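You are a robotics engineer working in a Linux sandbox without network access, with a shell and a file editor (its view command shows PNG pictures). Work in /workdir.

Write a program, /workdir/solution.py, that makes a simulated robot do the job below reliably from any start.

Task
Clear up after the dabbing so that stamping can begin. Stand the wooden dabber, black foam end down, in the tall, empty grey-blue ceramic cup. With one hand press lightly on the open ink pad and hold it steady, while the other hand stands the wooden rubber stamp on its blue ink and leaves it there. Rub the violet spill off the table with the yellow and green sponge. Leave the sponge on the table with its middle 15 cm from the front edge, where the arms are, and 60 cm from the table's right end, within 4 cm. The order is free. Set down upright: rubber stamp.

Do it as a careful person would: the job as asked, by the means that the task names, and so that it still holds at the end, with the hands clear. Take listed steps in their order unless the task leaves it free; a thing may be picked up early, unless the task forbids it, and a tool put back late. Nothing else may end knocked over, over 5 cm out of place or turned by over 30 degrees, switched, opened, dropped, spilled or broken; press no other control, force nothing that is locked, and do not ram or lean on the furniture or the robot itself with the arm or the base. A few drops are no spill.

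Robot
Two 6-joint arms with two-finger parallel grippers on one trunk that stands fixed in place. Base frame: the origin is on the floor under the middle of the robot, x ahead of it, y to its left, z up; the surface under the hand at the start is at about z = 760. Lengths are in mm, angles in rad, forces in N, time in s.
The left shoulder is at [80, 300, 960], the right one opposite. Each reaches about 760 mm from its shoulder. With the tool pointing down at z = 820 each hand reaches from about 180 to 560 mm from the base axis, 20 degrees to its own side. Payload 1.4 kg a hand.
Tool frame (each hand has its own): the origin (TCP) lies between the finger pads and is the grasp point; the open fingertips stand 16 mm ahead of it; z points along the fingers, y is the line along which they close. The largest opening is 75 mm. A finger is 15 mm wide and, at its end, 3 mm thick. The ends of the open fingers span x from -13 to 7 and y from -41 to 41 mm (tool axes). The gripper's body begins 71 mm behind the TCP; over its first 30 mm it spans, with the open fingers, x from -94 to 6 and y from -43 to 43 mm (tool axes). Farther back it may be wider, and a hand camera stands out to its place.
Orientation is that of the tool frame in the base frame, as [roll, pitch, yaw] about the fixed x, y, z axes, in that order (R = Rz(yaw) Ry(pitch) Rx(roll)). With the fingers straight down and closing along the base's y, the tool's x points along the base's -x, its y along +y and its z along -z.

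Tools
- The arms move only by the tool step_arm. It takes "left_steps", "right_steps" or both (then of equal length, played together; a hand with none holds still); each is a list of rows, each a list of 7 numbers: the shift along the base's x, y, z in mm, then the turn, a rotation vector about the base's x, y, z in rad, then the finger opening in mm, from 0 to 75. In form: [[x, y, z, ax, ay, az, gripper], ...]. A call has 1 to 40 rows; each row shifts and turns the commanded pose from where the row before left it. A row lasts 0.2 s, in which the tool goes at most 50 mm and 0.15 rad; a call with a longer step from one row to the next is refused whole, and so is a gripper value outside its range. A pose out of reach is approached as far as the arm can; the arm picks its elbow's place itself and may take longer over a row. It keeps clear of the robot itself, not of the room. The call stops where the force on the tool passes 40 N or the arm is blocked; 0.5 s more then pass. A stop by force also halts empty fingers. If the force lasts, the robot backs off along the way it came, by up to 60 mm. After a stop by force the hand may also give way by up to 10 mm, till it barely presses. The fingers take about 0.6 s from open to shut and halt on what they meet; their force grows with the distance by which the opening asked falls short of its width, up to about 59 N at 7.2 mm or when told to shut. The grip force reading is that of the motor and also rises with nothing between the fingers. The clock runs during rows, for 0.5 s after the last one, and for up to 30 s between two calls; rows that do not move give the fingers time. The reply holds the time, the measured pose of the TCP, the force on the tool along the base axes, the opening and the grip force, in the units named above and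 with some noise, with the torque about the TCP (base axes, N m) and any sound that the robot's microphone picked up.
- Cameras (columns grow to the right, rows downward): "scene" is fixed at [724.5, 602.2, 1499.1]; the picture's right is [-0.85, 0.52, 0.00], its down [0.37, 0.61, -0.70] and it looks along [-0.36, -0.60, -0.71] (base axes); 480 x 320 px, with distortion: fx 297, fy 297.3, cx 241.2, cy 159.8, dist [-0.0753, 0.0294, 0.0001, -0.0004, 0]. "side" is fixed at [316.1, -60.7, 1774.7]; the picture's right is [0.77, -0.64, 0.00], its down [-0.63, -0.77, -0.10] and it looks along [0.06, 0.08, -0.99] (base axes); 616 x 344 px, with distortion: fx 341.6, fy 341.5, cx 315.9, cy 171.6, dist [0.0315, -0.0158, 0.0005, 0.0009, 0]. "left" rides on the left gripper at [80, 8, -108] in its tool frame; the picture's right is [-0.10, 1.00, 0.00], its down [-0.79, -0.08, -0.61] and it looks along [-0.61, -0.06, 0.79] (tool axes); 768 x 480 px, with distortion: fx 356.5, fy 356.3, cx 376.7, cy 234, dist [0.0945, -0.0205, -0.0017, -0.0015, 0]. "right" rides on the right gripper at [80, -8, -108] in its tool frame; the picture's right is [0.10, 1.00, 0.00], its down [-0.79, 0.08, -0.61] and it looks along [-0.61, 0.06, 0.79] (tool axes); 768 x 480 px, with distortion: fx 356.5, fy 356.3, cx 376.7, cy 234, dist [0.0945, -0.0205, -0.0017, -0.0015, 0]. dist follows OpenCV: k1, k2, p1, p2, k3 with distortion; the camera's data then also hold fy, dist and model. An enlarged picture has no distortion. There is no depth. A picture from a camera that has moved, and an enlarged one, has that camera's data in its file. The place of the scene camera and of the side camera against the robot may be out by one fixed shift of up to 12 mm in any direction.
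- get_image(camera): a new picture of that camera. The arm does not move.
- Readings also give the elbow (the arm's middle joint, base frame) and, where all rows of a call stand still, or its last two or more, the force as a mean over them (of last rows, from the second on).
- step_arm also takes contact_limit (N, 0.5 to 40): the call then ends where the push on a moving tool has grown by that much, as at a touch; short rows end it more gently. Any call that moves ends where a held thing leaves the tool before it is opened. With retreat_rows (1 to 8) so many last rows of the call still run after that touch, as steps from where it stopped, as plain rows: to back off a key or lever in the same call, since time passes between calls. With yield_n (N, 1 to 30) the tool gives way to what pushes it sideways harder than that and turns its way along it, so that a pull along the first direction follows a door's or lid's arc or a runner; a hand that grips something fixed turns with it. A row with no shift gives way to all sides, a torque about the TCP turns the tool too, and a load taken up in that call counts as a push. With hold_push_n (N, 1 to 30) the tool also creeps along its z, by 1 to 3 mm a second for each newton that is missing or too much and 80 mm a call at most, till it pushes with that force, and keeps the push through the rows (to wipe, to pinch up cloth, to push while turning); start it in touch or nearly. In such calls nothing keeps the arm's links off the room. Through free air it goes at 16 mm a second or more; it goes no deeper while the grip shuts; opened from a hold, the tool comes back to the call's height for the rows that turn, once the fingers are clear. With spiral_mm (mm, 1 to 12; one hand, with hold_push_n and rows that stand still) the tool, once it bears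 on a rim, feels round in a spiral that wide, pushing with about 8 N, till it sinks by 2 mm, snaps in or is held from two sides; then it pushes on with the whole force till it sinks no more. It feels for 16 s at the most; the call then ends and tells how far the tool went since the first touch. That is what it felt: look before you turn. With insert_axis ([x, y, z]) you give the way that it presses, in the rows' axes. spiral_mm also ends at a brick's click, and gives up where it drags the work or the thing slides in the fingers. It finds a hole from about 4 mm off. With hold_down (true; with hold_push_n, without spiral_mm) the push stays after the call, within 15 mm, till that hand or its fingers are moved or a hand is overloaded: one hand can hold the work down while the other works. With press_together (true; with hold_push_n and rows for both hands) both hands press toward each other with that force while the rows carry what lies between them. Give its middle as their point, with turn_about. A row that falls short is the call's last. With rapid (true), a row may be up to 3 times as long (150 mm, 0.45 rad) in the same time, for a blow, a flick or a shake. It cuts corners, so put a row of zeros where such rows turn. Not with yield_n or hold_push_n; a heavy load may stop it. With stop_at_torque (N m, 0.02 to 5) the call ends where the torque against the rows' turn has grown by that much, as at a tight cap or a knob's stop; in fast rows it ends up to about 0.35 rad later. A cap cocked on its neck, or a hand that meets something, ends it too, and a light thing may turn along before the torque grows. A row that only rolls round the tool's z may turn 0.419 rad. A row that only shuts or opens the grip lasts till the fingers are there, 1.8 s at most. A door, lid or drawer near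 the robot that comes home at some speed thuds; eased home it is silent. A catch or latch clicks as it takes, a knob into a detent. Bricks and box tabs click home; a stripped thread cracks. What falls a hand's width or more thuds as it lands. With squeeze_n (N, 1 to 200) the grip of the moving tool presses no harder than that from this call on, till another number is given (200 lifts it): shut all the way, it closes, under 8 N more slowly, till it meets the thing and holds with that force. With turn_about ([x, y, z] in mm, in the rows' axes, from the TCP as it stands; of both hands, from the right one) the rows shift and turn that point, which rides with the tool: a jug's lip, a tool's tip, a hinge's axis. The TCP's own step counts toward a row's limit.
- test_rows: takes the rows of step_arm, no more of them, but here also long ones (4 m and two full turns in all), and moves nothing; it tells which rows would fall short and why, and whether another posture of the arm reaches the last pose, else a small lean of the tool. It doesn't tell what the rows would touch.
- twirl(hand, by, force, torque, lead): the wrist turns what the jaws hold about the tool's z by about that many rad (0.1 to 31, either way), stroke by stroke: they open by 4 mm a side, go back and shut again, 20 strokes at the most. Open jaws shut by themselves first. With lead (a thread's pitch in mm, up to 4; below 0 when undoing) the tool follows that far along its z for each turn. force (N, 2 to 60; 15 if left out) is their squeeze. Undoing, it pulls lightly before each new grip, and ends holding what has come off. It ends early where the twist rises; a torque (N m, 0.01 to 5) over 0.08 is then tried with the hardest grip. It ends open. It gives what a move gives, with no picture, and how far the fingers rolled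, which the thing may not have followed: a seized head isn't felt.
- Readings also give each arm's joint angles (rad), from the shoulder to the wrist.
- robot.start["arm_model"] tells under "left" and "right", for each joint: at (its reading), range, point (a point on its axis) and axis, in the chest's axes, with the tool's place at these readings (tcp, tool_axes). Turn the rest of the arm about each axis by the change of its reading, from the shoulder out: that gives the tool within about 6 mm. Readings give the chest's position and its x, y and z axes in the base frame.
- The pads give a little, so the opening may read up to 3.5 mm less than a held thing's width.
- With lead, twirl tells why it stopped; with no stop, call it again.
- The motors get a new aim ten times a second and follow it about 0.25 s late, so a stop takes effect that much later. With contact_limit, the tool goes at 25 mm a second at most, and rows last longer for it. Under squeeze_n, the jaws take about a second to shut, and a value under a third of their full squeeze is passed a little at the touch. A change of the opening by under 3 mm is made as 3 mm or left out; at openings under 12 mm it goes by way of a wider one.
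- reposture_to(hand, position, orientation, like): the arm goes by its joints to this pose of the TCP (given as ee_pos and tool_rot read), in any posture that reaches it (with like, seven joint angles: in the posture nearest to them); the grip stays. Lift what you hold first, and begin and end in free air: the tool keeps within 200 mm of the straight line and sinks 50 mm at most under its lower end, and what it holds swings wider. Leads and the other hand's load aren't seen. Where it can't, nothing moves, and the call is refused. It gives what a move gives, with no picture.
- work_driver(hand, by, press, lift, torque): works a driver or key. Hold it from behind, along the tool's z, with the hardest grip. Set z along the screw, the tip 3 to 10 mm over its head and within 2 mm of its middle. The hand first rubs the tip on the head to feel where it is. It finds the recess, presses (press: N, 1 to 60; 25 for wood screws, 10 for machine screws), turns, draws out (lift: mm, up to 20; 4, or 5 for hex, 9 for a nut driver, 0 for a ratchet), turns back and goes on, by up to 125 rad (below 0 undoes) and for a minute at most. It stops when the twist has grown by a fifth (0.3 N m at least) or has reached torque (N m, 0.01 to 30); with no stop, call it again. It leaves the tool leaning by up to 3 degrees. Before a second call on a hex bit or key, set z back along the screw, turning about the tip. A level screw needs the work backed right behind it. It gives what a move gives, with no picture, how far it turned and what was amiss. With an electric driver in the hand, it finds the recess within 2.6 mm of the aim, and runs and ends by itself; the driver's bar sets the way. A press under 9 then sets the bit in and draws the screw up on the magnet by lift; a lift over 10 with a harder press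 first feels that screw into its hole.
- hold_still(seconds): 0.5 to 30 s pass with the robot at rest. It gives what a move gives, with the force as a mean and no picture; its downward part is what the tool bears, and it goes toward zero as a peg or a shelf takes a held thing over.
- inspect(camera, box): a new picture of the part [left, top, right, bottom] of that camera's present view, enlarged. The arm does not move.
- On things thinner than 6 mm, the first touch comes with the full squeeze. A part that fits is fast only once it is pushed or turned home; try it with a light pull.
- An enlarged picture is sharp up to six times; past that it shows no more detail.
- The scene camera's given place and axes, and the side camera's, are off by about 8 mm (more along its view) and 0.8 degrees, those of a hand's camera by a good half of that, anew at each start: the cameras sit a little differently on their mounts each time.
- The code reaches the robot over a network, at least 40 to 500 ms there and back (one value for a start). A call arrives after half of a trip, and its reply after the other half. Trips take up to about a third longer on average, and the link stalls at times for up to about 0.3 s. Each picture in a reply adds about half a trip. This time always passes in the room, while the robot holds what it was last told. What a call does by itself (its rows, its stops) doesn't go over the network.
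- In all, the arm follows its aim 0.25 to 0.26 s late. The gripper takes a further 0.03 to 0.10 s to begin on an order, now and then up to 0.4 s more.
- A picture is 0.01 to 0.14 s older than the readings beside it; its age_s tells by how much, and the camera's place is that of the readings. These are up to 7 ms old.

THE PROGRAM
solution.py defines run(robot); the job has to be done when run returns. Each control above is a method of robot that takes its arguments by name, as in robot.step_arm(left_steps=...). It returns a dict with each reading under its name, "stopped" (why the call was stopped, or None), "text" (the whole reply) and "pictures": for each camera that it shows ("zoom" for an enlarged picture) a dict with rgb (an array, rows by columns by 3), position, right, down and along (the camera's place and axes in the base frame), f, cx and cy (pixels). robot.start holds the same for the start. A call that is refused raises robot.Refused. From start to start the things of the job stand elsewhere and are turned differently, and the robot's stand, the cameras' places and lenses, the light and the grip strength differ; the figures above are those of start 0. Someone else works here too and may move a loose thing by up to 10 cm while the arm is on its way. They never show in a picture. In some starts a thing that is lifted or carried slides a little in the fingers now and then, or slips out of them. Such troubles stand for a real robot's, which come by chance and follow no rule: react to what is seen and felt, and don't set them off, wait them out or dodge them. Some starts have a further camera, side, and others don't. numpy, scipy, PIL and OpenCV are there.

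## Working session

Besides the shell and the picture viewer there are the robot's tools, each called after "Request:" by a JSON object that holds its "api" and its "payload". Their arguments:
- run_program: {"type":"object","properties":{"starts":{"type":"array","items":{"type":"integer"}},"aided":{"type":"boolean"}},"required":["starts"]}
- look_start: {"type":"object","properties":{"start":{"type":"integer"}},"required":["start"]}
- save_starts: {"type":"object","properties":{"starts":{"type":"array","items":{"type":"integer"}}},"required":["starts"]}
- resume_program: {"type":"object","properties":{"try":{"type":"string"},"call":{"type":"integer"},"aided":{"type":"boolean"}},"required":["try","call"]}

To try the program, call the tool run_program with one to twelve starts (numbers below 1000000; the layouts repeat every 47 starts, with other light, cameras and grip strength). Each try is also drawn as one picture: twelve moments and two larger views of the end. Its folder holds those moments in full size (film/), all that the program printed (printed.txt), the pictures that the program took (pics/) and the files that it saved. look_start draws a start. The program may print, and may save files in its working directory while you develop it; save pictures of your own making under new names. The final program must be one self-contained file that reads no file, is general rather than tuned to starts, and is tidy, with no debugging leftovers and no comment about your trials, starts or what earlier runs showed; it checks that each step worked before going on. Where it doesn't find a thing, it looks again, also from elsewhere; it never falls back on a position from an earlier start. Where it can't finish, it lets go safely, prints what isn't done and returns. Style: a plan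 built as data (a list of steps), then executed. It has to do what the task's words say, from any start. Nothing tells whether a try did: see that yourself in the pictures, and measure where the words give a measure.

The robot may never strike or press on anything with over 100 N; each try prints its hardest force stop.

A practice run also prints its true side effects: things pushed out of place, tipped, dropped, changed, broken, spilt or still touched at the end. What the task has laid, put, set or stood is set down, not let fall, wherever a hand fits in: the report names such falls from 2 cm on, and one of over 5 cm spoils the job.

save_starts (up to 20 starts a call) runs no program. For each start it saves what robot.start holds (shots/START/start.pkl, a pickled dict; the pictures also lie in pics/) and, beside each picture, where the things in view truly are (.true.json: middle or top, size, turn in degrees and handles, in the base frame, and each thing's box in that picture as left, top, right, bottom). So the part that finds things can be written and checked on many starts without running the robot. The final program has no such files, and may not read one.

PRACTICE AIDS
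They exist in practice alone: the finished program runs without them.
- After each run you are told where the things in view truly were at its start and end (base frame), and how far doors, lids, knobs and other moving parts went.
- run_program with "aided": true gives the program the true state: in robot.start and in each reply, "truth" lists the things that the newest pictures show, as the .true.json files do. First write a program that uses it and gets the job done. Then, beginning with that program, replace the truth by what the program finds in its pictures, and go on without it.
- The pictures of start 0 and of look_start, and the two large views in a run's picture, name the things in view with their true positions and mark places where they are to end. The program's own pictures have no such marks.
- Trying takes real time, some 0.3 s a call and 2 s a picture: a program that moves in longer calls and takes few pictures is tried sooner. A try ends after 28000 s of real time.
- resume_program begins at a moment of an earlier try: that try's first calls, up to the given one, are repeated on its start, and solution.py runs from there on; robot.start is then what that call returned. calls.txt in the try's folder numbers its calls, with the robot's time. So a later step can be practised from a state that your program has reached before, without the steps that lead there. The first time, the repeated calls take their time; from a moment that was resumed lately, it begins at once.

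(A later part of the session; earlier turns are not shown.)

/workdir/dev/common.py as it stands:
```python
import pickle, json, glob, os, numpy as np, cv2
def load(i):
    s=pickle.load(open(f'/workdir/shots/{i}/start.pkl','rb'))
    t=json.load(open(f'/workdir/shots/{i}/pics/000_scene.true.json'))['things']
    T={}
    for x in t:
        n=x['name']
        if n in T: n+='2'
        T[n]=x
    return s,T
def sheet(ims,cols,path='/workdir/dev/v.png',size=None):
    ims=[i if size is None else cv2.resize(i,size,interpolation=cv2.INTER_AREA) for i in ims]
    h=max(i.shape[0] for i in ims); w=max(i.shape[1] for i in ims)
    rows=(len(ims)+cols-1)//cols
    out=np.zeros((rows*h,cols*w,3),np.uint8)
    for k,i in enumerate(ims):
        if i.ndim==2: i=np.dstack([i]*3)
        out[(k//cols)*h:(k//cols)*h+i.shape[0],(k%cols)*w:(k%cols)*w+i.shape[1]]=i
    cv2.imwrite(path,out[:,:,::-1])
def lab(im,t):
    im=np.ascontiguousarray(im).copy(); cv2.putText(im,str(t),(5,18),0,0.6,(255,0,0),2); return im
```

```bash
cd /workdir/dev; cat p5_eyes.py p6_handle.py
```

```text
from p4_rig import *


# ---------------------------------------------------------------- looking

WORK_AREA = np.array([500.0, 0.0, TABLE_Z])


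class Eyes:
    """The cameras: they keep the belief up to date."""

    def __init__(self, robot, belief, arms):
        self.robot, self.belief, self.arms = robot, belief, arms
        pictures = robot.start["pictures"]
        self.fixed = [camera for camera in ("scene", "side") if camera in pictures]
        self.mount = {hand: measure_mount(View(hand, pictures[hand]), arms.reading(hand), arms.width(hand))
                      for hand in SIDE}
        self.looked_from = {hand: arms.reading(hand) for hand in SIDE}

    def prepared(self, view):
        """Corrects a view's camera, and marks what the arms cover."""
        view.eye = self.belief.corrected(view.camera, view.given, view.pivot)
        for hand in SIDE:
            if hand != view.camera:
                for middle, radius in zip(*self.arms.balls(hand)):
                    if (middle - view.eye.at) @ view.eye.turn[:, 2] > 50:
                        cv2.circle(view.open, np.round(view.project(middle)).astype(int).tolist(),
                                   int((radius + 4) * view.scale(middle)), 0.0, -1)
        return view

    def view(self, camera):
        view = View(camera, self.robot.get_image(camera=camera)["pictures"][camera])
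        if camera in SIDE:
            tool, before = self.arms.reading(camera), self.looked_from[camera]
            self.belief.moved(camera, min(1.5, 0.05 + norm(tool.at - before.at) / 300
                                          + norm(spin_between(tool.turn, before.turn)) / 0.8))
            self.looked_from[camera] = tool
            view.eye, view.given, view.pivot = tool * self.mount[camera], tool * self.mount[camera], tool.at
            hide(view, finger_parts(self.arms.width(camera)), tool)
            view.open[int(0.7 * view.size[1]):] = 0
        return self.prepared(view)

    def zoom(self, whole, point):
        half = max(110 * whole.scale(point), 20)
        middle = np.clip(whole.project(point), half, whole.size - half)
        reply = self.robot.inspect(camera=whole.camera, box=[int(b) for b in (*(middle - half), *(middle + half))])
        return self.prepared(View(whole.camera, reply["pictures"]["zoom"], whole.white))

    def sight(self, view, name):
        """Looks for a thing at its expected place, leaving out where others cover it or blend with it."""
        whole, away = view.open.copy(), norm(self.belief.middle(name) - view.eye.at)
        for other, pose in self.arms.standing([name, "pad", *self.belief.lost]).items():
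            offset = self.belief.middle(other) - view.eye.at
            if offset @ view.eye.turn[:, 2] > 60 and (norm(offset) < away or {name, other} == {"dabber", "stamp"}):
                hide(view, SHAPES[other], pose, 2)
        seen = self.belief.sight(view, name)
        view.open = whole
        return seen

    def support(self, point):
        """How high the pad, if it lies there, holds up a thing."""
        x, y, _ = self.belief.things["pad"].inverse()(point)
        return INK[2] if abs(x) < 55 and -72 < y < 0 else 0.0

    def search(self, view, name, around, radius, rests, enlarge=False):
        """Searches a view for a thing whose place is not known; tells how well it was seen."""
        for overlap, pose in candidates(view, name, around, radius, rests, 3):
            if overlap < 0.3:
                break
            middle = pose(MIDDLE[name])
            if name != "pad" and "pad" in self.belief.things:
                lifted = (view.eye.at - middle) * INK[2] / (view.eye.at - middle)[2]
                pose = pose.shifted(lifted * (self.support(middle + lifted) > 0))
            closer = self.zoom(view, middle) if enlarge else view
            saved = self.belief.covariance.copy(), dict(self.belief.things)
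            self.belief.put(name, pose, 25)
            seen = self.sight(closer, name)
            if seen:
                return seen
            self.belief.covariance, self.belief.things = saved
        return 0.0

    def survey(self, names):
        """Finds things with the fixed cameras; gives those that were not found."""
        missing = list(names)
        for camera in self.fixed:
            whole = self.view(camera)
            for name in names:
                known = name in self.belief.things
                found = known and name not in self.belief.lost and self.sight(whole, name)
                if not found and name in missing:
                    found = self.search(whole, name, WORK_AREA, 560, RESTS[name][:None if known else 1], True)
                if found and name in missing:
                    missing.remove(name)
                whole.eye = self.belief.corrected(camera, whole.given, whole.pivot)
        return missing

    def check_load(self, view):
        """Measures how a thing sits in the fingers, and marks what it covers."""
        hand = view.camera
        name, grip = self.arms.held[hand]
        parts, tool = SHAPES[name], self.arms.tool(hand)
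        pose = tool * grip
        effect = np.kron(np.eye(2), tool.turn)
        effect[:3, 3:] = np.cross(tool.turn.T, pose(MIDDLE[name]) - tool.at).T
        covariance = effect @ np.diag([5, 1, 5, 0.04, 0.2, 0.04]) ** 2 @ effect.T + np.diag([0.5] * 3 + [0.01] * 3) ** 2
        tries = [pose.swung(tool.turn[:, 1] * swing, tool.at) for swing in (0, -0.25, 0.25)]
        fits = [fit_outline(view, parts, start, covariance, reaches=(24, 16, 10, 6, 4, 3, 3))[2] for start in tries]
        score, pose = max(((agreement(view, parts, fit)[0] - 0.02 * k, fit) for k, fit in enumerate(fits)),
                          key=lambda item: item[0])
        self.last_load = score, pose
        if score > 0.6:
            self.arms.held[hand] = name, tool.inverse() * pose
        hide(view, parts, tool * self.arms.held[hand][1])
        return score > 0.6

    def look(self, hand, name=None):
        """Takes in all that a hand's camera shows; gives the view and how well it shows the named thing."""
        view, seen = self.view(hand), 0.0
        if hand in self.arms.held:
            self.check_load(view)
        for other, pose in self.arms.standing([name, *self.belief.lost]).items():
            offset = self.belief.middle(other) - view.eye.at
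            if norm(offset) < 520 and offset @ view.eye.turn[:, 2] > 80 and agreement(view, SHAPES[other], pose)[1] > 0.6:
                self.sight(view, other)
        if name:
            around = on_table(self.belief.middle(name)).at
            seen = (self.sight(view, name) or self.search(view, name, around, 145, RESTS[name][:1])
                    or self.search(view, name, around, 145, RESTS[name][1:]))
        return view, seen

    def lookout(self, hand, points, near=None, avoid=(), but=()):
        """A pose from which a hand's camera sees some points well, if possible close to another pose."""
        middle, mount = points.mean(0), self.mount[hand]
        toward = bearing(middle - arm_base(hand))
        turns = [aimed(toward + rad(heading), rad(tilt)) for heading in range(-60, 61, 20) for tilt in range(-10, 61, 12)]
        if near is not None:
            turns += [near.turn @ spin([0, rad(less), 0]) for less in (0, 10, 20, 30)]
        sights = np.array([away * spin([-rad(side), 0, 0]) @ spin([0, -rad(up), 0]) @ UP for away in (170, 215, 265, 320)
                           for side in (-20, 0, 20) for up in (13, 20, 26)])
        turns = np.array(turns)[:, None]
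        tools = Pose.row([Pose(middle - (turns @ (sights + mount.at)[..., None])[..., 0], turns)])
        local = tools.inverse()(points) - mount.at
        up, side = np.arctan2(-local[..., 0], local[..., 2]), np.arctan2(local[..., 1], local[..., 2])
        shown = ramp(up, rad(3), rad(8)) * ramp(up, rad(40), rad(30)) * ramp(np.abs(side), rad(42), rad(34))
        low = tools.at[:, 2] < TABLE_Z + 70
        ease = np.where((shown.mean(1) > 0.4) & ~low, 1.0, 0.0)
        ease[ease > 0] = self.arms.ease(hand, tools[ease > 0], self.arms.opening[hand])
        if not ease.any():
            raise Setback(f"the {hand} hand cannot get a view")
        tools, shown, ease = tools[ease > 0], shown[ease > 0], ease[ease > 0]
        eyes = tools(mount.at)
        rays = points[None, :, None] + (eyes[:, None, None] - points[None, :, None]) * np.linspace(0.05, 0.7, 9)[:, None]
        gaps = [distance_to(name, pose, rays) for name, pose in self.arms.standing(but).items()]
        if hand in self.arms.held:
            name, grip = self.arms.held[hand]
            gaps.append(distance_to(name, grip, (rays - tools.at[:, None, None]) @ tools.turn[:, None]))
        gaps.append(ball_gap(rays.reshape(-1, 1, 3), np.zeros(1), self.arms.balls(OTHER[hand])).reshape(rays.shape[:3]))
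        shown = shown * ramp(np.min(gaps, (0, 3)), 2, 12)
        for name, pose in self.arms.standing([*but, "pad"]).items():
            shown *= 0.7 + 0.3 * ramp(distance_to(name, pose, 2 * points[:, None] - rays).min(2), 2, 12)
        away = norm(eyes - middle, axis=1)
        score = 3 * shown.mean(1) + 1.5 * ease - away / 400 + 1.5 * ramp((eyes[:, 2] - middle[2]) / away, 0.2, 0.6)
        if near is not None:
            score -= 0.7 * norm(spin_between(tools.turn, near.turn), axis=1) + norm(tools.at - near.at, axis=1) / 300
        for pose in avoid:
            score -= ramp(norm(eyes - pose(mount.at), axis=1), 160, 40)
        return tools[int(np.argmax(score))]

    def locate(self, hand, name, near=None):
        """Brings a hand's camera to a thing and measures its place, from several sides if need be."""
        tried = []
        for attempt in range(4):
            before = self.belief.middle(name)
            points = self.belief.things[name](shape_points(name, 12))
            tried.append(self.lookout(hand, points, None if attempt > 1 else near, tried, [name]))
            self.arms.travel(hand, tried[-1])
            seen = self.look(hand, name)[1]
            shift = self.belief.middle(name) - before
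            if seen and norm(shift) > 45:
                tried, near = [], None if near is None else near.shifted(shift)
            elif seen > 0.4:
                return
            elif attempt > 0:
                self.arms.park(hand)
                self.survey([name])
        raise Setback(f"the {name} is not seen")
from p5_eyes import *


# ---------------------------------------------------------------- taking and setting down

def grasps_at(heights, headings, tilts, liked):
    """Tool poses on a thing's upright axis, and how much each is disliked."""
    height, heading, tilt = (x.ravel() for x in np.meshgrid(heights, rad(headings), rad(tilts)))
    turns = aimed(heading, tilt)
    return Pose(height[:, None] * UP + turns @ [3.0, 0, 0], turns), 0.25 * np.abs(tilt - rad(liked))


GRASPS = {"dabber": grasps_at([90], range(0, 360, 10), range(-70, 81, 10), 35),
          "stamp": grasps_at([61], range(0, 360, 10), range(-60, 67, 7), 30),
          "sponge": grasps_at([23], (0, 180), range(-45, 46, 5), 15)}
# Finger openings to take a thing, to hold it and to leave it, and the least and most at which it is held.
GRIPS = {"dabber": (46, 0, 30, 3, 13), "stamp": (66, 0, 60, 22, 35), "sponge": (75, 44, 75, 35, 56)}
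SQUEEZE = 35


def backed_off(tools):
    """The poses from which the fingers go round a thing, and to which they leave it."""
    return tools.shifted(-40 * tools.turn[..., 2] + 22 * UP)


def pairs(poses, grasps):
    return Pose.row([Pose(poses.at[:, None], poses.turn[:, None]) * grasps])


class Target:
    """Where a thing is to go: poses() gives the poses that will do, above a support that is looked at first."""

    def __init__(self, poses, support=None, rise=40):
        self.poses, self.support, self.rise = poses, support, rise


class Handler:
    """Takes things and sets them down."""

    def __init__(self, belief, arms, eyes):
        self.belief, self.arms, self.eyes = belief, arms, eyes
        self.front, self.blot = None, np.zeros((0, 3))

    def over_rim(self, tools):
        """How much higher the tool must stay for the opened fingers to clear the cup's rim."""
        balls = gripper_balls(GRIPS["dabber"][2])[:FINGER_BALLS]
        middles = self.belief.things["cup"].inverse()(tools(balls[:, :3]))
        near = np.abs(norm(middles[..., :2], axis=-1) - 32.5) < balls[:, 3] + 6
        return np.where(near, CUP_RIM + 2 + balls[:, 3] - middles[..., 2], 0).max(-1).clip(0)

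    def ease(self, hand, name, poses, grasps, rise=40, support=None):
        """A table of how easily a thing at each pose is taken or left with each grasp."""
        tools = pairs(poses, grasps)
        ease = np.where(np.abs(tools.turn[:, 2, 1]) < 0.3, 1.0, 0.0)
        if support == "cup":
            ease *= ramp(self.over_rim(tools), 15, 0)
        opening = GRIPS[name][2 if support else 0]
        for stage in (tools, tools.shifted(rise * UP), backed_off(tools)):
            if ease.any():
                ease[ease > 0] = np.minimum(ease[ease > 0], self.arms.ease(hand, stage[ease > 0], opening, (name, support)))
        return ease.reshape(len(poses), len(grasps))

    def options(self, hand, name, leave):
        """Scores and eases of all grasps for a thing as it stands; leave(hand, grasps) rates them at the other end."""
        grasps, dislike = GRASPS[name]
        take = self.ease(hand, name, Pose.row([self.belief.things[name]]), grasps)[0]
        other = np.zeros(len(take))
        if take.any():
            other[take > 0] = leave(hand, grasps[take > 0]).max(0)
        ease = np.minimum(take, other)
        return np.where(ease > 0, ease + 0.15 * (take + other) - dislike, -9), ease

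    def choose(self, hands, name, leave):
        """The best way to move a thing: (ease, hand, grasp)."""
        rated = {hand: self.options(hand, name, leave) for hand in hands}
        hand = max(hands, key=lambda hand: rated[hand][0].max())
        best = np.argmax(rated[hand][0])
        return rated[hand][1][best], hand, GRASPS[name][0][best]

    def leaving(self, name, target):
        return lambda hand, grasps: self.ease(hand, name, target.poses(), grasps, target.rise, target.support)

    def free_spots(self, name):
        """Upright poses for a thing on the bare table near the front edge."""
        places = patch(self.front, np.arange(75, 260, 45), np.arange(-300, 301, 60)).reshape(-1, 3)
        room = np.min([distance_to(other, pose, places + 8 * UP) for other, pose in self.arms.standing([name]).items()], 0)
        if len(self.blot):
            room = np.minimum(room, norm(places[:, None] - self.blot, axis=2).min(1))
        places = places[room > min(70, room.max() - 1)]
        places = places[np.argsort(norm(places - (self.belief.middle(name) + WORK_AREA) / 2, axis=1))[:10]]
        return Pose.row([on_table(place, yaw) for place in places for yaw in rad(np.arange(0, 360, 45))])

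    def stopover(self, name, leave, first_hands, hands):
        """The best place to stand a thing so that it can be taken anew: (ease, target)."""
        spots, grasps = self.free_spots(name), GRASPS[name][0]
        legs = [np.zeros(len(spots)), np.zeros(len(spots))]
        for hand in SIDE:
            ends = [self.ease(hand, name, Pose.row([self.belief.things[name]]), grasps)[0] * (hand in first_hands),
                    leave(hand, grasps).max(0) * (hand in hands)]
            for k, end in enumerate(ends):
                usable = np.argsort(-end)[:np.count_nonzero(end > 0.5 * end.max())]
                usable = usable[::1 + len(usable) // 40]
                if len(usable):
                    table = np.minimum(self.ease(hand, name, spots, grasps[usable]), end[usable])
                    legs[k] = np.maximum(legs[k], table.max(1))
        best = np.argmax(np.minimum(*legs) + 0.1 * sum(legs))
        return np.minimum(*legs)[best], Target(lambda: spots[[best]])

    def take(self, hand, name, grasp):
        """Takes a thing that the hand has just looked at and lifts it; tells whether it was still there."""
        arms, things = self.arms, self.belief.things
        _, shut, _, thinnest, thickest = GRIPS[name]
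        before = self.belief.middle(name)
        arms.travel(hand, backed_off(things[name] * grasp), 3.0)
        if not self.eyes.look(hand, name)[1] or norm(self.belief.middle(name) - before) > 15:
            return False
        arms.arrive(hand, backed_off(things[name] * grasp), 3.0)
        arms.arrive(hand, things[name] * grasp, 2.0, 10)
        arms.grip(hand, shut, 5, squeeze_n=SQUEEZE)
        if not (arms.holds(hand) and thinnest < arms.width(hand) < thickest):
            arms.grip(hand, GRIPS[name][0])
            arms.arrive(hand, backed_off(arms.tool(hand)), 12, 10)
            self.belief.put(name, things[name], 30)
            return False
        tool = arms.tool(hand)
        grip = tool.inverse() * things[name]
        arms.held[hand] = name, grip.shifted([0, -grip(grasp.at)[1], 0])
        arms.arrive(hand, tool.shifted(40 * UP), 15, 10)
        return True

    def pick(self, name, leave, hands, helpers):
        """Gets a thing into one of the hands with a grasp that leave() rates well; gives the hand."""
        for hand, (held, _) in self.arms.held.items():
            if held == name:
                return hand
        looked, stopovers = None, 0
        for _ in range(9):
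            ease, hand, grasp = self.choose(hands, name, leave)
            if looked in hands and hand != looked:
                ease, hand, grasp = max((ease - 0.2, hand, grasp), self.choose([looked], name, leave), key=lambda x: x[0])
            if ease < 0.15 and stopovers < 2:
                better, spot = self.stopover(name, leave, helpers, hands)
                if better > ease + 0.1:
                    self.arms.park(self.bring(name, spot, helpers, helpers=()))
                    looked, stopovers = None, stopovers + 1
                    continue
            if ease <= 0:
                raise Setback(f"the {name} is out of reach")
            if hand != looked:
                if looked:
                    self.arms.park(looked)
                self.arms.opening[hand] = GRIPS[name][0]
                self.eyes.locate(hand, name, self.belief.things[name] * grasp)
                looked = hand
            elif self.take(hand, name, grasp):
                return hand
            else:
                self.eyes.locate(hand, name, self.belief.things[name] * grasp)
        raise Setback(f"the {name} could not be taken")

    def landing(self, hand, target):
        """The best of a target's poses for the thing as it is held: (ease, pose)."""
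        name, grip = self.arms.held[hand]
        poses = target.poses()
        ease = self.ease(hand, name, poses, Pose.row([grip.inverse()]), target.rise, target.support)[:, 0]
        turn = norm(spin_between((poses * grip.inverse()).turn, self.arms.tool(hand).turn), axis=1)
        best = np.argmax(np.where(ease > 0, ease - 0.1 * turn, -9))
        return ease[best], poses[best]

    def set_down(self, hand, target):
        """Stands the held thing at its target, opens the fingers and backs off."""
        arms = self.arms
        if target.support:
            goal = self.landing(hand, target)[1]
            self.eyes.locate(hand, target.support, (goal * arms.held[hand][1].inverse()).shifted(target.rise * UP))
        ease, goal = self.landing(hand, target)
        if ease <= 0:
            raise Setback(f"the {arms.held[hand][0]} cannot be brought to its place as it is held")
        arms.travel(hand, (goal * arms.held[hand][1].inverse()).shifted(target.rise * UP), 6.0)
        self.eyes.look(hand)
        poses = target.poses()
        goal = poses[np.argmin(norm(poses.at - goal.at, axis=1) + 100 * norm(spin_between(poses.turn, goal.turn), axis=1))]
        name, grip = arms.held[hand]
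        tool = goal * grip.inverse()
        if target.support == "cup":
            tool = tool.shifted(self.over_rim(tool) * UP)
        arms.arrive(hand, tool.shifted(target.rise * UP), 3.0)
        arms.arrive(hand, tool.shifted(10 * UP), 3.0, 10)
        arms.arrive(hand, tool.shifted(-1 * UP), 2.0, 4)
        del arms.held[hand]
        self.belief.put(name, goal, 5)
        arms.grip(hand, GRIPS[name][2], 4)
        arms.arrive(hand, backed_off(arms.tool(hand)), 12, 10)

    def bring(self, name, target, hands, helpers=tuple(SIDE)):
        """Brings a thing to its target; gives the hand that did it."""
        hand = self.pick(name, self.leaving(name, target), hands, helpers)
        self.set_down(hand, target)
        return hand

    def put_aside(self, hand):
        """Stands the held thing on a free spot of the table."""
        spots = self.free_spots(self.arms.held[hand][0])
        self.set_down(hand, Target(lambda: spots))
```

```bash
cd /workdir/dev; cat p7_job.py devlog.py devsol.py lg.sh looks.py
```

```text
from p6_handle import *


# ---------------------------------------------------------------- the job

FROM_FRONT, FROM_RIGHT = 150.0, 600.0
PRESS, RUB = 4.0, 4.0
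# Where a fingertip may press the pad, and how much each place is disliked: in the lid, else on the case's rim.
PRESS_POINTS = ([([x, y, 2.0], 0.002 * abs(x) + 0.003 * abs(y - 38)) for x in (-32, 0, 32) for y in (25, 38, 50)]
                + [([x, y, 16.0], 0.45) for x in (-49, 49) for y in (-66, -5)])
FINGERTIP = np.array([[-5.0, 0, 15.5], [7.0, 0, 15.5]])


class Job:
    """The steps of the job, and the check of each."""

    def __init__(self, robot):
        self.belief = Belief()
        self.arms = Arms(robot, self.belief)
        self.eyes = Eyes(robot, self.belief, self.arms)
        self.handler = Handler(self.belief, self.arms, self.eyes)
        self.corner = self.wet = None
        self.last_hand = "right"

    def park(self):
        for hand in SIDE:
            if hand not in self.arms.held:
                self.arms.park(hand)

    # Looking over the table

    def look_over(self):
        for hand in SIDE:
            self.arms.arrive(hand, self.arms.tool(hand).shifted(70 * UP), 25, 30)
        self.park()
        missing = self.eyes.survey(list(SHAPES))
        views = [self.eyes.look(hand)[0] for hand in SIDE] + [self.eyes.view(camera) for camera in self.eyes.fixed]
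        length, front = find_edge(views, on_table(WORK_AREA), np.arange(-400, 100, 5.0), np.arange(-600, 600, 12.0),
                                  rad(np.arange(-60, 61, 1.0)))
        if missing or length < 150:
            raise Setback(f"not found: {missing or 'the front edge'}")
        self.handler.front = self.arms.fixtures["clutter"] = front
        self.handler.blot = max((find_spill(view, self.strip()) for view in views), key=len)

    def strip(self):
        return patch(self.handler.front, np.arange(0, 300, 3.0), np.arange(-450, 450, 3.0))

    def all_found(self):
        return self.handler.front is not None and len(self.handler.blot) > 0

    # The dabber

    def stand_dabber(self):
        into_cup = Target(lambda: Pose(self.belief.things["cup"].at + CUP_FLOOR * UP,
                                       spin(np.outer(rad(np.arange(0, 360, 10)), UP))), "cup", 115)
        self.last_hand = self.handler.bring("dabber", into_cup, list(SIDE))

    def dabber_in_cup(self):
        hand, cup = self.last_hand, self.belief.things["cup"]
        mouth = turned((27, CUP_RIM))
        self.arms.travel(hand, self.eyes.lookout(hand, cup(mouth[::4]), self.arms.tool(hand), but=["cup", "dabber"]))
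        view = self.eyes.look(hand, "cup")[0]
        inside = np.zeros(view.open.shape, np.uint8)
        cv2.fillConvexPoly(inside, cv2.convexHull(view.project(self.belief.things["cup"](mouth)).astype(np.int32)), 1)
        area = (view.colour("wood") * inside * view.open).sum() / view.scale(cup.at + CUP_RIM * UP) ** 2
        self.note("wood in cup", area)
        return area > 25

    def note(self, *what):
        pass

    # The stamp

    def onto_ink(self):
        return Target(lambda: self.belief.things["pad"] * Pose(INK, spin(np.outer([0, np.pi], UP))), "pad")

    def pressings(self, hand):
        """Poses in which a hand's shut fingers touch the pad, and how much each is disliked."""
        tools, dislikes = [], []
        for point, dislike in PRESS_POINTS:
            place = self.belief.things["pad"](point)
            heading, tilt, roll = (rad(x).ravel() for x in np.meshgrid(range(-60, 61, 20), range(0, 71, 10), (-70, 0, 70)))
            turns = aimed(bearing(place - arm_base(hand)) + heading, tilt, roll)
            lowest = FINGERTIP[np.argmin(turns[:, 2] @ FINGERTIP.T, axis=1)]
            tools.append(Pose(place - (turns @ lowest[..., None])[..., 0], turns))
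            dislikes.append(dislike + 0.1 * np.abs(tilt - rad(30)) + 0.03 * np.abs(roll))
        return Pose.row(tools), np.concatenate(dislikes)

    def plan_press(self, hand):
        """The best way for a hand to press the pad while the other one stamps: (score, pose, direct)."""
        arms, stamper, target = self.arms, OTHER[hand], self.onto_ink()
        presses, dislike = self.pressings(hand)
        alone = np.minimum(*(arms.ease(hand, presses.shifted(up * UP), 0, ["pad"]) for up in (-3, 40)))
        best = np.argsort(dislike - alone)[:min(400, np.count_nonzero(alone))]
        presses, dislike, alone = presses[best], dislike[best], alone[best]
        grasps, goals, stamp = GRASPS["stamp"][0], target.poses(), self.belief.things["stamp"]
        take = self.handler.ease(stamper, "stamp", Pose.row([stamp]), grasps)
        leave = self.handler.leaving("stamp", target)(stamper, grasps)
        worth = np.maximum(np.minimum(take, leave) + (take > 0.1), leave + 0.4) * (leave > 0) - GRASPS["stamp"][1] - 1
        order = np.argsort(-worth.ravel())[:np.count_nonzero(worth > max(worth.max() - 0.35, -0.9))]
        choice = (-9.0, None, True)
        for goal, grasp in zip(*np.unravel_index(order[::1 + len(order) // 12], worth.shape)):
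            tool, direct = goals[goal] * grasps[grasp], take[0, grasp] > 0.1
            stages = [tool, tool.shifted(50 * UP), backed_off(tool)] + [stamp * grasps[grasp]] * int(direct)
            ease = np.minimum(alone, arms.ease(hand, presses, 0, ["pad"], arms.balls(stamper, Pose.row(stages), 60)))
            score = np.where(ease > 0, np.minimum(ease, 0.5) + 0.5 * ease - dislike + worth[goal, grasp], -9)
            if len(score) and score.max() > choice[0]:
                choice = (score.max(), presses[np.argmax(score)], direct)
        return choice

    def stand_stamp(self):
        arms, target = self.arms, self.onto_ink()
        self.park()
        looked = None
        for _ in range(5):
            plans = {hand: self.plan_press(hand) for hand in SIDE}
            hand = max(plans, key=lambda hand: plans[hand][0] + 0.15 * (hand == looked))
            score, press, direct = plans[hand]
            self.note("press", hand, score, direct, press and self.belief.things["pad"].inverse()(press.at))
            if press is None:
                raise Setback("the pad cannot be held while the stamp is stood on it")
            if not direct:
                self.park()
                spot = self.handler.stopover("stamp", self.handler.leaving("stamp", target), SIDE, [OTHER[hand]])[1]
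                arms.park(self.handler.bring("stamp", spot, list(SIDE), helpers=()))
                looked = None
            elif hand != looked:
                arms.park(OTHER[hand])
                arms.opening[hand] = 0.0
                self.eyes.locate(hand, "pad", press.shifted(40 * UP))
                looked = hand
            else:
                break
        arms.travel(hand, press.shifted(30 * UP), 4.0)
        arms.arrive(hand, press.shifted(8 * UP), 2.5, 8)
        try:
            arms.send(hand, np.zeros((12, 6)), hold_push_n=PRESS, insert_axis=[0, 0, -1], hold_down=True)
            self.note("pressed", arms.tool(hand).at - press.at)
            self.last_hand = self.handler.bring("stamp", target, [OTHER[hand]], helpers=[OTHER[hand]])
            self.eyes.look(self.last_hand, "stamp")
        finally:
            arms.arrive(hand, press.shifted(45 * UP), 15, 8)

    def stamp_on_ink(self):
        self.arms.park(OTHER[self.last_hand])
        self.eyes.locate(self.last_hand, "stamp", self.arms.tool(self.last_hand))
        stamp = self.belief.things["pad"].inverse() * self.belief.things["stamp"]
        foot = stamp(slab(58, 28, 0, 0, 2)) - INK
        self.note("stamp", stamp.at - INK, np.degrees(stamp.yaw))
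        return stamp.turn[2, 2] > 0.95 and (np.abs(foot[:, :2]) < [49, 30]).all()

    # The table's corner

    def measure_corner(self):
        hand, front = "right", self.handler.front
        self.park()
        shoulder = front.inverse()(arm_base(hand))
        corner = front * Pose([0, shoulder[1] - 500, 0])
        for _ in range(5):
            points = patch(corner, [-20, 70], [-50, 50]).reshape(-1, 3)
            self.arms.travel(hand, self.eyes.lookout(hand, points))
            view = self.eyes.look(hand)[0]
            length, end = find_edge([view], corner * Pose([0, 0, 0], spin(UP * np.pi / 2)),
                                    np.arange(-350, 350, 3.0), np.arange(-160, -20, 5.0), rad(np.arange(-6, 7, 1.0)))
            shift = corner.inverse()(end([0, -40, 0]))[1] if length > 50 else -150
            self.note("corner", length, shift, corner([0, shift, 0]))
            corner = corner * Pose([0, shift, 0])
            if length > 50 and abs(shift) < 50:
                self.corner = corner
                return
        raise Setback("the table's right end is not seen")

    def corner_known(self):
        return self.corner is not None

    # The spill

    def rubbing(self, blot, yaw):
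        """The sponge's poses along each stroke over a blot, kept off the other things."""
        frame = on_table(blot.mean(0), yaw)
        local = frame.inverse()(blot)
        low, high = local.min(0), local.max(0)
        spare = max(0.0, (high - low)[0] / 2 - 12)
        lanes = (low + high)[0] / 2 + np.linspace(-spare, spare, 1 + int(np.ceil(spare / 16)))
        places = patch(frame, lanes, np.linspace(low[1] - 18, high[1] + 18, 7))
        rim = patch(Pose(10 * UP, frame.turn), np.linspace(-47, 47, 7), np.linspace(-32, 32, 5)).reshape(-1, 3)
        for _ in range(4):
            for name, pose in self.arms.standing(["sponge", "dabber"]).items():
                lack = (12 - distance_to(name, pose, places[..., None, :] + rim).min(-1)).clip(0)
                away = (places - pose.at) * [1, 1, 0]
                places = places + away * (lack / norm(away, axis=-1))[..., None]
        return Pose(places, frame.turn)

    def rubbings(self, hand, blot, grasps):
        """Ways to rub a blot, and a table of how well each goes with each grasp."""
        toward = bearing(blot.mean(0) - arm_base(hand))
        ways = [self.rubbing(blot, toward + rad(turn)) for turn in range(0, 360, 20)]
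        table = []
        for way in ways:
            stops = Pose.row([way[:, ::2]])
            ease = self.arms.ease(hand, pairs(stops, grasps), 50, list(SHAPES)).reshape(len(stops), -1).min(0)
            inside = (np.abs(Pose.row([way]).inverse()(blot[::5])[..., :2]) < [38, 24]).all(-1).any(0)
            table.append(ease * ramp(inside.mean(), 0.6, 1.0))
        return ways, np.array(table)

    def see_spill(self, hand, avoid=()):
        """The violet that a hand's camera sees on and round the spill's place."""
        middle = on_table(self.handler.blot.mean(0))
        pose = self.eyes.lookout(hand, patch(middle, [-50, 0, 50], [-50, 0, 50]).reshape(-1, 3), self.arms.tool(hand), avoid)
        self.arms.travel(hand, pose)
        view = self.eyes.look(hand)[0]
        for name, thing in self.arms.standing().items():
            hide(view, SHAPES[name], thing)
        area = patch(middle, np.arange(-120, 121, 2.0), np.arange(-120, 121, 2.0))
        violet, seen = overhead(view, view.colour("violet"), area)
        self.note("violet", ((violet > 0.45) & seen).sum() * 4, seen.mean())
        return area[(violet > 0.45) & seen], pose

    def rub_spill(self):
        arms, handler = self.arms, self.handler
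        blot = handler.blot if self.wet is None else self.wet
        hand = handler.pick("sponge", lambda hand, grasps: self.rubbings(hand, blot, grasps)[1], list(SIDE), list(SIDE))
        self.last_hand = hand
        seen = self.see_spill(hand)[0]
        blot = np.vstack([blot, seen])
        grasp = arms.held[hand][1].inverse()
        ways, table = self.rubbings(hand, blot, Pose.row([grasp]))
        self.note("rub", table.ravel())
        if table.max() <= 0:
            raise Setback("the spill is out of reach")
        way = ways[np.argmax(table[:, 0])] * grasp
        middle = way[len(way) // 2, 3]
        arms.travel(hand, middle.shifted(40 * UP), 6.0)
        arms.arrive(hand, middle.shifted(4 * UP), 4.0, 8)
        push = dict(hold_push_n=RUB, insert_axis=[0, 0, -1])
        arms.send(hand, np.zeros((15, 6)), **push)
        lanes = list(range(len(way)))
        for k, lane in enumerate(lanes + lanes[::-1]):
            stroke = way[lane, ::1 if k % 2 else -1]
            arms.follow(hand, stroke.shifted((arms.tool(hand).at - middle.at) * UP), 14, **push)
        arms.arrive(hand, arms.tool(hand).shifted(45 * UP), 15, 10)

    def spill_gone(self):
        first, pose = self.see_spill(self.last_hand)
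        self.wet = np.vstack([first, self.see_spill(self.last_hand, [pose])[0]])
        return len(self.wet) < 5

    # The sponge

    def sponge_goal(self):
        return self.corner([FROM_FRONT, FROM_RIGHT, 0])

    def leave_sponge(self):
        place = Target(lambda: Pose(self.sponge_goal(), spin(np.outer(rad(np.arange(0, 360, 15)), UP))))
        self.last_hand = self.handler.bring("sponge", place, list(SIDE))

    def sponge_in_place(self):
        self.eyes.locate(self.last_hand, "sponge", self.arms.tool(self.last_hand))
        self.note("sponge", self.belief.middle("sponge") - self.sponge_goal())
        return norm((self.belief.middle("sponge") - self.sponge_goal())[:2]) < 15


PLAN = [("find the things", Job.look_over, Job.all_found),
        ("stand the dabber in the cup", Job.stand_dabber, Job.dabber_in_cup),
        ("stand the stamp on the ink while the pad is held", Job.stand_stamp, Job.stamp_on_ink),
        ("measure the table's right front corner", Job.measure_corner, Job.corner_known),
        ("rub the spill off", Job.rub_spill, Job.spill_gone),
        ("leave the sponge at its place", Job.leave_sponge, Job.sponge_in_place)]


def run(robot):
    job = Job(robot)
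    for title, do, check in PLAN:
        for _ in range(3):
            try:
                do(job)
                if check(job):
                    break
            except Setback as setback:
                print(f"{title}: {setback}")
                return
        else:
            print("not done:", title)
    job.park()
# development only: logs what the program sees and does against the truth
import sys,time; sys.path.insert(0,'/workdir/dev')
import numpy as np, cv2
from dv import NAMES, truepose, draw
np.set_printoptions(linewidth=200,suppress=True,precision=1)
class Spy:
    def __init__(s,robot,G):
        s.robot=robot; s.start=robot.start; s.Refused=robot.Refused; s.truth={}; s.f=open('log.txt','w'); s.n=0; s.G=G; s.t=0; s.note(robot.start); s.k=0
    def say(s,*a): print('%6.1f #%d'%(s.t,s.n),*a,file=s.f,flush=True)
    def note(s,r):
        s.t=r.get('time',s.t)
        for t in r.get('truth') or []:
            if 'centre' in t: s.truth[t['name']]=t
    def __getattr__(s,name):
        f=getattr(s.robot,name)
        def call(**k):
            r=f(**k); s.n+=1; s.note(r)
            if name in('step_arm','hold_still'):
                for h in('left','right'):
                    if h+'_steps' in k or name=='hold_still':
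                        R=np.array(k.get(h+'_steps',[[0]*7]))
                        s.say(' ',h[0],len(R),R[:,:3].sum(0),'->',np.array(r[h+'_ee_pos']),'F',np.array(r[h+'_ft_force']),'w',r[h+'_grip_width'],r[h+'_grip_force'],{a:b for a,b in k.items() if 'steps' not in a} or '',r['stopped'] or '', r['text'][-300:] if 'sound' in r['text'].lower() or 'hear' in r['text'].lower() else '')
            return r
        return call
def attach(G,spy):
    Eyes,Belief=G['Eyes'],G['Belief']; SH=G['SHAPES']
    sight=Belief.sight
    def sight2(s,view,name):
        r=sight(s,view,name); o=''
        t=spy.truth.get(NAMES[name])
        if t: o='err %s tilt %s'%((s.middle(name)-t['centre']),t.get('tilt'))
        spy.say('    sight',view.camera,name,'OK' if r else 'NO',np.round(s.last[1:4],2).tolist(),s.last[4][:3],o); return r
    Belief.sight=sight2
    look=Eyes.look
    def look2(s,hand,name=None):
        s.last_load=None; v,r=look(s,hand,name); im=v.rgb.copy(); im[v.open<.5]//=2
        for n,p in s.arms.standing().items():
            if (s.belief.middle(n)-v.eye.at)@v.eye.turn[:,2]>60: draw(v,SH[n],p,im)
        o=''
        if s.last_load and hand in s.arms.held:
            n,g=s.arms.held[hand]; draw(v,SH[n],s.last_load[1],im,(0,255,0)); p=s.arms.tool(hand)*g; t=spy.truth.get(NAMES[n])
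            o='load %.2f at %s axis %s'%(s.last_load[0],g.at,g.turn[:,2]*100)+(' err %s'%(p(G['MIDDLE'][n])-t['centre']) if t else '')
        spy.k+=1; cv2.putText(im,'%d %s %s %.2f'%(spy.k,hand,name,r),(5,470),0,1,(255,255,0),2); cv2.imwrite('look%02d.jpg'%spy.k,im[:,:,::-1])
        spy.say('look',spy.k,hand,name,'%.2f'%r,'cam',s.belief.error[hand][:3],np.degrees(s.belief.error[hand][3:]),o); return v,r
    Eyes.look=look2
import sys; sys.path.insert(0,'/workdir/dev')
import p7_job
from p7_job import *
import devlog
def run(robot):
    robot=devlog.Spy(robot,globals()); devlog.attach(globals(),robot)
    Job.note=lambda s,*a: robot.say('NOTE',*a)
    p7_job.run(robot)
#!/bin/bash
# lg.sh RUN : notes, looks, stops
grep -E "NOTE|^.{6} #[0-9]+ look|stopped|SETBACK| NO " /workdir/runs/$1/log.txt | grep -v "dabber NO" | cut -c1-${2:-200}
import sys,glob
from common import *
fs=sorted(glob.glob('/workdir/runs/%s/look*.jpg'%sys.argv[1]))
if len(sys.argv)>2: fs=[fs[int(k)-1] for k in sys.argv[2:]]
n=len(fs); c=4 if n>6 else 3 if n>4 else 2
w=1536//c
sheet([cv2.imread(f)[:,:,::-1] for f in fs],c,size=(w,w*480//768))
```

```bash
cd /workdir/dev; cat ../runs/010_start3/log.txt | cut -c1-210; cat ../runs/010_start3/printed.txt
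```

```text
   1.5 #1   l 3 [ 0.  0. 70.] -> [395.3 302.3 949. ] F [-3.9  0.6 -3.3] w 75.0 0.1   
   2.8 #2   r 3 [ 0.  0. 70.] -> [ 396.8 -298.1  950. ] F [ 2.6  0.2 -2.2] w 75.0 0.1   
   4.5 #3   l 5 [-135.5   27.5   20.9] -> [261.9 329.  976.7] F [ 4.3 -0.4  2.3] w 75.0 0.0   
   6.3 #4   r 5 [-137.   -31.6   20. ] -> [ 262.4 -333.   975.5] F [ 4.8 -0.8  1.2] w 75.0 0.0   
   6.3 #6     sight scene dabber OK [0.95, 1.0, 0.3] [ 4.1  0.  -0.3] err [8.3 4.6 0. ] tilt 0
   6.3 #7     sight scene stamp OK [0.93, 1.0, 3.5] [ -5.5   4.9 -16. ] err [0.5 6.8 2. ] tilt 0
   6.3 #8     sight scene cup OK [0.71, 1.0, 0.5] [-0.1  0.3  6. ] err [0.6 4.  0.5] tilt 0
   6.3 #9     sight scene pad OK [0.89, 1.0, 2.87] [ 4.   0.2 -1.9] err [4.1 7.7 0. ] tilt 0
   6.3 #10     sight scene sponge OK [1.0, 1.0, 1.88] [10.   3.5 10. ] err [2.6 7.3 0. ] tilt None
   6.3 #11     sight side dabber OK [0.76, 1.0, 0.56] [-12.9  -1.4   1.4] err [-0.2  5.9  0. ] tilt 0
   6.3 #11     sight side stamp OK [0.93, 1.0, 1.68] [ 2.5 -2.8 -2.1] err [1.4 6.2 2. ] tilt 0
   6.3 #11     sight side cup OK [0.7, 1.0, 19.67] [ 7.4 -6.1  6.1] err [-4.3  7.1  0.5] tilt 0
   6.3 #11     sight side pad OK [1.0, 1.0, 11.91] [-4.4 -0.9 -9.2] err [-2.2 14.1  0. ] tilt 0
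   6.3 #11     sight side sponge OK [0.9, 1.0, 10.21] [ -0.8   4.2 -12.1] err [-3.6 14.3  0. ] tilt None
   6.3 #12     sight left dabber OK [1.0, 0.88, 5.29] [28.1  0.1 10.7] err [1.4 9.9 0. ] tilt 0
   6.3 #12 look 1 left None 0.00 cam [-1.4  0.6 -0.9] [ 0.   4.  -1.7] 
   6.3 #13     sight right sponge OK [1.0, 1.0, 8.15] [ -1.  -24.7   4.8] err [2.3 3.4 0. ] tilt None
   6.3 #13 look 2 right None 0.00 cam [ 0.4  2.2 -0.9] [ 4.7  0.7 -0.8] 
  16.2 #16   r 14 [135.6 346.  -56.1] -> [395.9  12.5 919. ] F [-5.1 -3.2 -1.4] w 45.9 0.1   
  16.2 #17     sight right stamp OK [0.98, 0.8, 26.65] [17.  20.1 17.9] err [1.7 8.5 2. ] tilt 0
  16.2 #17     sight right pad OK [0.97, 1.0, 10.4] [ 3.2 10.7  3.5] err [2.9 6.5 0. ] tilt 0
  16.2 #17     sight right dabber OK [0.98, 1.0, 1.49] [ 0.8 -0.7 -1. ] err [1.5 6.5 0. ] tilt 0
  16.2 #17 look 3 right dabber 0.98 cam [-3.1 -3.  -2.7] [ 0.8  4.8 -0.9] 
  20.7 #18   r 15 [  0.1  85.9 -20.9] -> [396.1  97.3 897.2] F [-1.9 -4.2  0.5] w 45.9 0.2   
  20.7 #19     sight right stamp OK [0.98, 1.0, 10.91] [-1.9  2.7 10.5] err [3.  7.8 2. ] tilt 0
  20.7 #19     sight right cup NO [0.43, 1.0, 5.31] [-15.5   2.3   7.7] err [ 5.2 -0.   0.5] tilt 0
  20.7 #19     sight right pad OK [0.78, 0.69, 1.83] [ 3.9 -2.1 -0.5] err [3.  7.6 0. ] tilt 0
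  20.7 #19     sight right dabber OK [1.0, 0.56, 7.43] [-7.8 -1.7  5.4] err [-0.3  8.2  0. ] tilt 0
  20.7 #19 look 4 right dabber 0.56 cam [  0.7  -3.4 -11.1] [0.8 4.8 0.1] 
  22.0 #20   r 1 [-5.6  1.8  9.3] -> [393.6 100.2 899.1] F [ 2.4  3.8 -1.2] w 45.9 0.1   
  23.0 #21   r 1 [-3.1 -1.1  7.4] -> [391.8 100.8 909.6] F [3.7 8.  0.1] w 45.9 0.1   
  23.9 #22   r 1 [-1.3 -1.7 -3.1] -> [389.3  99.2 907.3] F [2.7 4.5 0.7] w 45.9 0.1   
  25.8 #23   r 6 [ 31.8   0.3 -48.5] -> [418.5 100.5 868. ] F [-4.5 -6.4  1.1] w 45.9 0.1   
  26.7 #24   r 1 [ 2.6 -1.  -9.2] -> [419.4  99.9 855.7] F [-4.1 -7.2  1.1] w 45.9 0.0   
  27.6 #25   r 1 [ 1.7 -0.4  3.1] -> [421.7  98.5 856.9] F [-3.9 -5.6 -0.5] w 45.9 0.1   
  28.5 #26   r 1 [-0.6  1.   1.9] -> [421.5  99.6 858. ] F [-1.1 -1.8 -1. ] w 45.9 0.0   
  30.6 #27   r 5 [0. 0. 0.] -> [421.5  99.6 858. ] F [-1.2 -1.3 -0.2] w 7.8 39.7 {'squeeze_n': 35}  
  32.3 #28   r 5 [ 0.  0. 40.] -> [421.4  99.9 886.6] F [ 0.5 -1.1 -2.2] w 7.8 39.6   
  37.0 #29   r 18 [ 174.9 -282.6   53.4] -> [ 596.  -181.7  959.5] F [-10.4  -1.8  -3.4] w 7.8 39.6   
  38.1 #30   r 2 [  0.3  -1.  -19.5] -> [ 597.2 -182.7  938. ] F [4.7 1.6 2.1] w 7.8 39.7   
  38.1 #31     sight right cup OK [0.73, 0.95, 3.14] [-4.6 -5.2 -4.5] err [ 2.5 -1.1  0.5] tilt 0
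  38.1 #31 look 5 right cup 0.69 cam [ 1.9 -0.1 -2.8] [ 1.7  3.6 -0.1] load 0.87 at [63.8  0.3 53.7] axis [-75.9  -0.  -65.1] err [2.6 2.6 2.7]
  41.3 #32   r 9 [62.2 67.4 29.2] -> [ 659.1 -117.5  966.1] F [-9.7 -2.9 -1.9] w 7.8 40.2   
  41.3 #33 look 6 right None 0.00 cam [ 1.2 -0.1 -1.8] [ 1.6  3.4 -0.1] load 0.60 at [65.  -0.1 49.9] axis [-77.8   0.5 -62.9] err [-3.7  6.7  9.5]
  42.7 #34   r 1 [ 2.2  2.1 -1.4] -> [ 663.6 -115.3  958.7] F [10.4  3.7  1.6] w 7.8 39.7   
  43.5 #35   r 1 [-2.3 -0.1  6. ] -> [ 662.  -115.5  956. ] F [ 3.6  1.7 -0.4] w 7.8 39.9   
  44.4 #36   r 1 [-0.7  0.1  8.7] -> [ 660.5 -116.1  961.3] F [11.4  3.2  1.5] w 7.8 39.7   
  45.3 #37   r 1 [0.8 0.7 3.4] -> [ 661.3 -115.4  965.9] F [12.6  4.6  2. ] w 7.8 40.0   
  48.2 #38   r 11 [   0.    -0.  -106.2] -> [ 662.  -113.7  880. ] F [1.5 0.2 1.5] w 7.8 40.0   
  49.5 #39   r 3 [ -0.7  -1.7 -20.3] -> [ 659.6 -116.7  859.5] F [-7.7 -2.6  2.8] w 7.8 39.6   
  50.8 #40   r 3 [  1.7   1.3 -10.8] -> [ 663.2 -113.9  859.2] F [-7.4 -2.8  3.4] w 7.8 40.0   
  52.1 #41   r 3 [ -1.9  -1.5 -10.5] -> [ 666.3 -114.1  858.4] F [-5.2 -0.8  5. ] w 7.8 39.2   
  53.4 #42   r 3 [-5.  -1.3 -9.7] -> [ 667.7 -112.9  857.8] F [-4.  -1.   6.5] w 7.8 39.4   
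  54.7 #43   r 3 [-6.4 -2.5 -9.1] -> [ 667.9 -113.4  857.2] F [-6.5 -1.6  6.7] w 7.8 39.8   
  56.0 #44   r 3 [-6.6 -2.  -8.5] -> [ 667.8 -113.   856.8] F [-5.7 -1.9  8. ] w 7.8 40.0   
stand the dabber in the cup: the right hand does not get to its place
```

View /workdir/runs/010_start3/film.png

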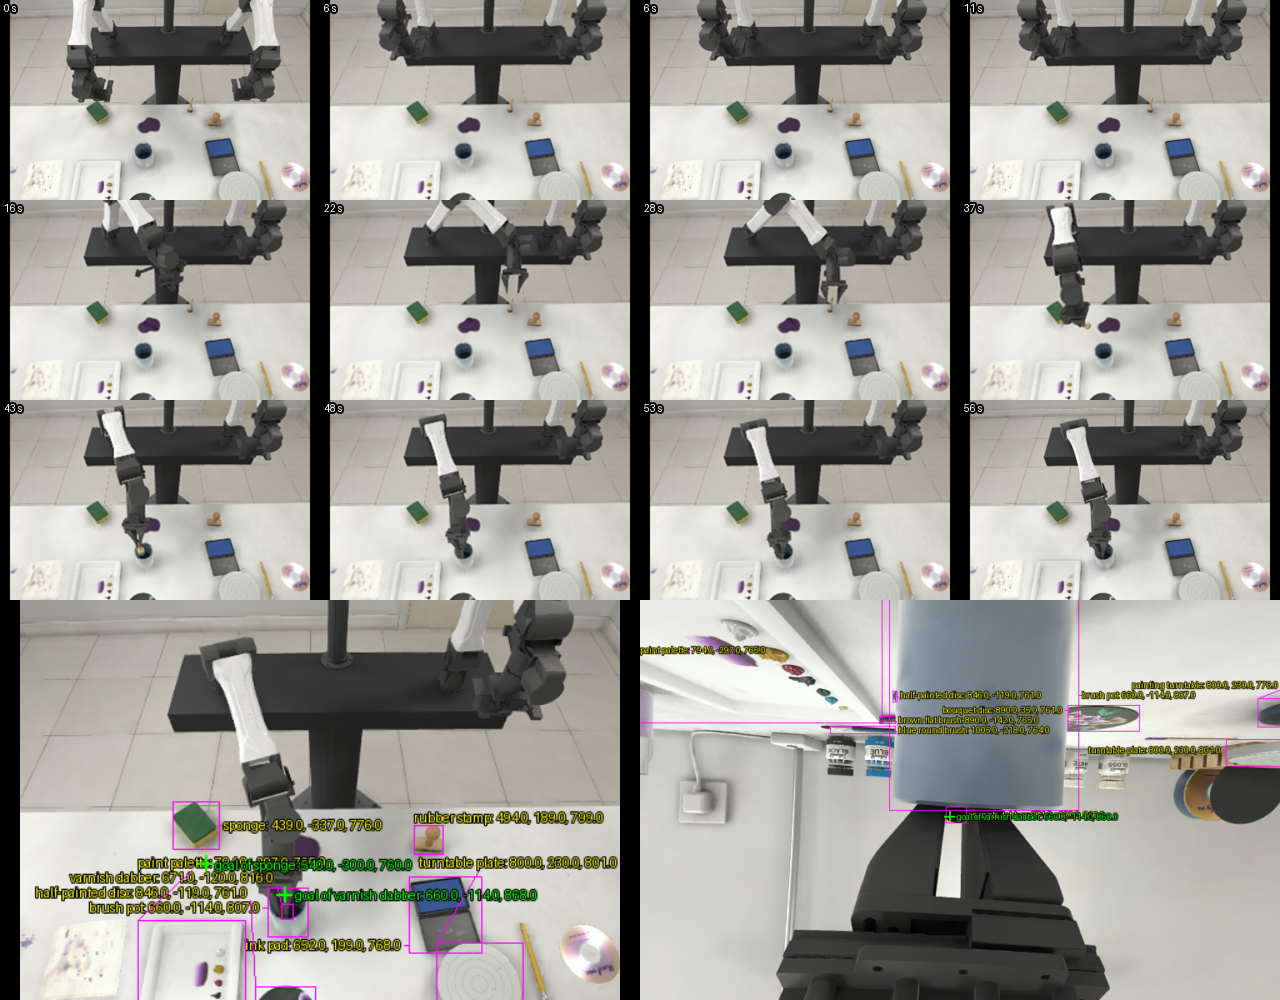

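```bash
cd /workdir/dev; python3 looks.py 010_start3 3 4 5 6; grep -n "hold_push" ../runs/009_start3/log.txt | cut -c1-220 | head; grep -n -B3 -m1 "hold_push" ../runs/009_start3/log.txt | cut -c1-220
```

```text
44: 162.8 #43   r 14 [  0. 150.   0.] -> [501.9 -27.4 784.8] F [-1.7 -3.8  4.9] w 45.3 7.3 {'hold_push_n': 3, 'insert_axis': [0, 0, -1]}  
65: 166.0 #45   r 14 [  -0. -150.    0.] -> [510.8 -58.1 792.6] F [-7.6 -4.5  1.2] w 45.3 7.2 {'hold_push_n': 3, 'insert_axis': [0, 0, -1]} stopped in row 12 (right hand): the held thing left the tool; the commanded pose
87: 169.0 #47   r 14 [  0. 150.   0.] -> [514.1  10.6 784.2] F [-3.3 -4.9  4.6] w 45.3 7.3 {'hold_push_n': 3, 'insert_axis': [0, 0, -1]}  
109: 171.0 #49   r 14 [  -0. -150.    0.] -> [514.4  10.9 784.1] F [ 0.6 -2.8  4.4] w 45.3 7.6 {'hold_push_n': 3, 'insert_axis': [0, 0, -1]}  
41- 156.1 #38   r 1 [ -2.2   2.3 -10.3] -> [ 496.3 -167.2  822.5] F [ 0.5  0.4 -0.2] w 45.3 6.7   
42- 158.1 #40   r 5 [ -1.8   0.6 -32.9] -> [ 496.9 -165.1  793.9] F [-0.9 -1.   1.1] w 45.3 6.5   
43- 159.0 #41   r 1 [-2.4 -1.5 -4.3] -> [ 495.2 -165.9  788.1] F [-0.6  1.4  1.9] w 45.3 6.5   
44: 162.8 #43   r 14 [  0. 150.   0.] -> [501.9 -27.4 784.8] F [-1.7 -3.8  4.9] w 45.3 7.3 {'hold_push_n': 3, 'insert_axis': [0, 0, -1]}  
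```

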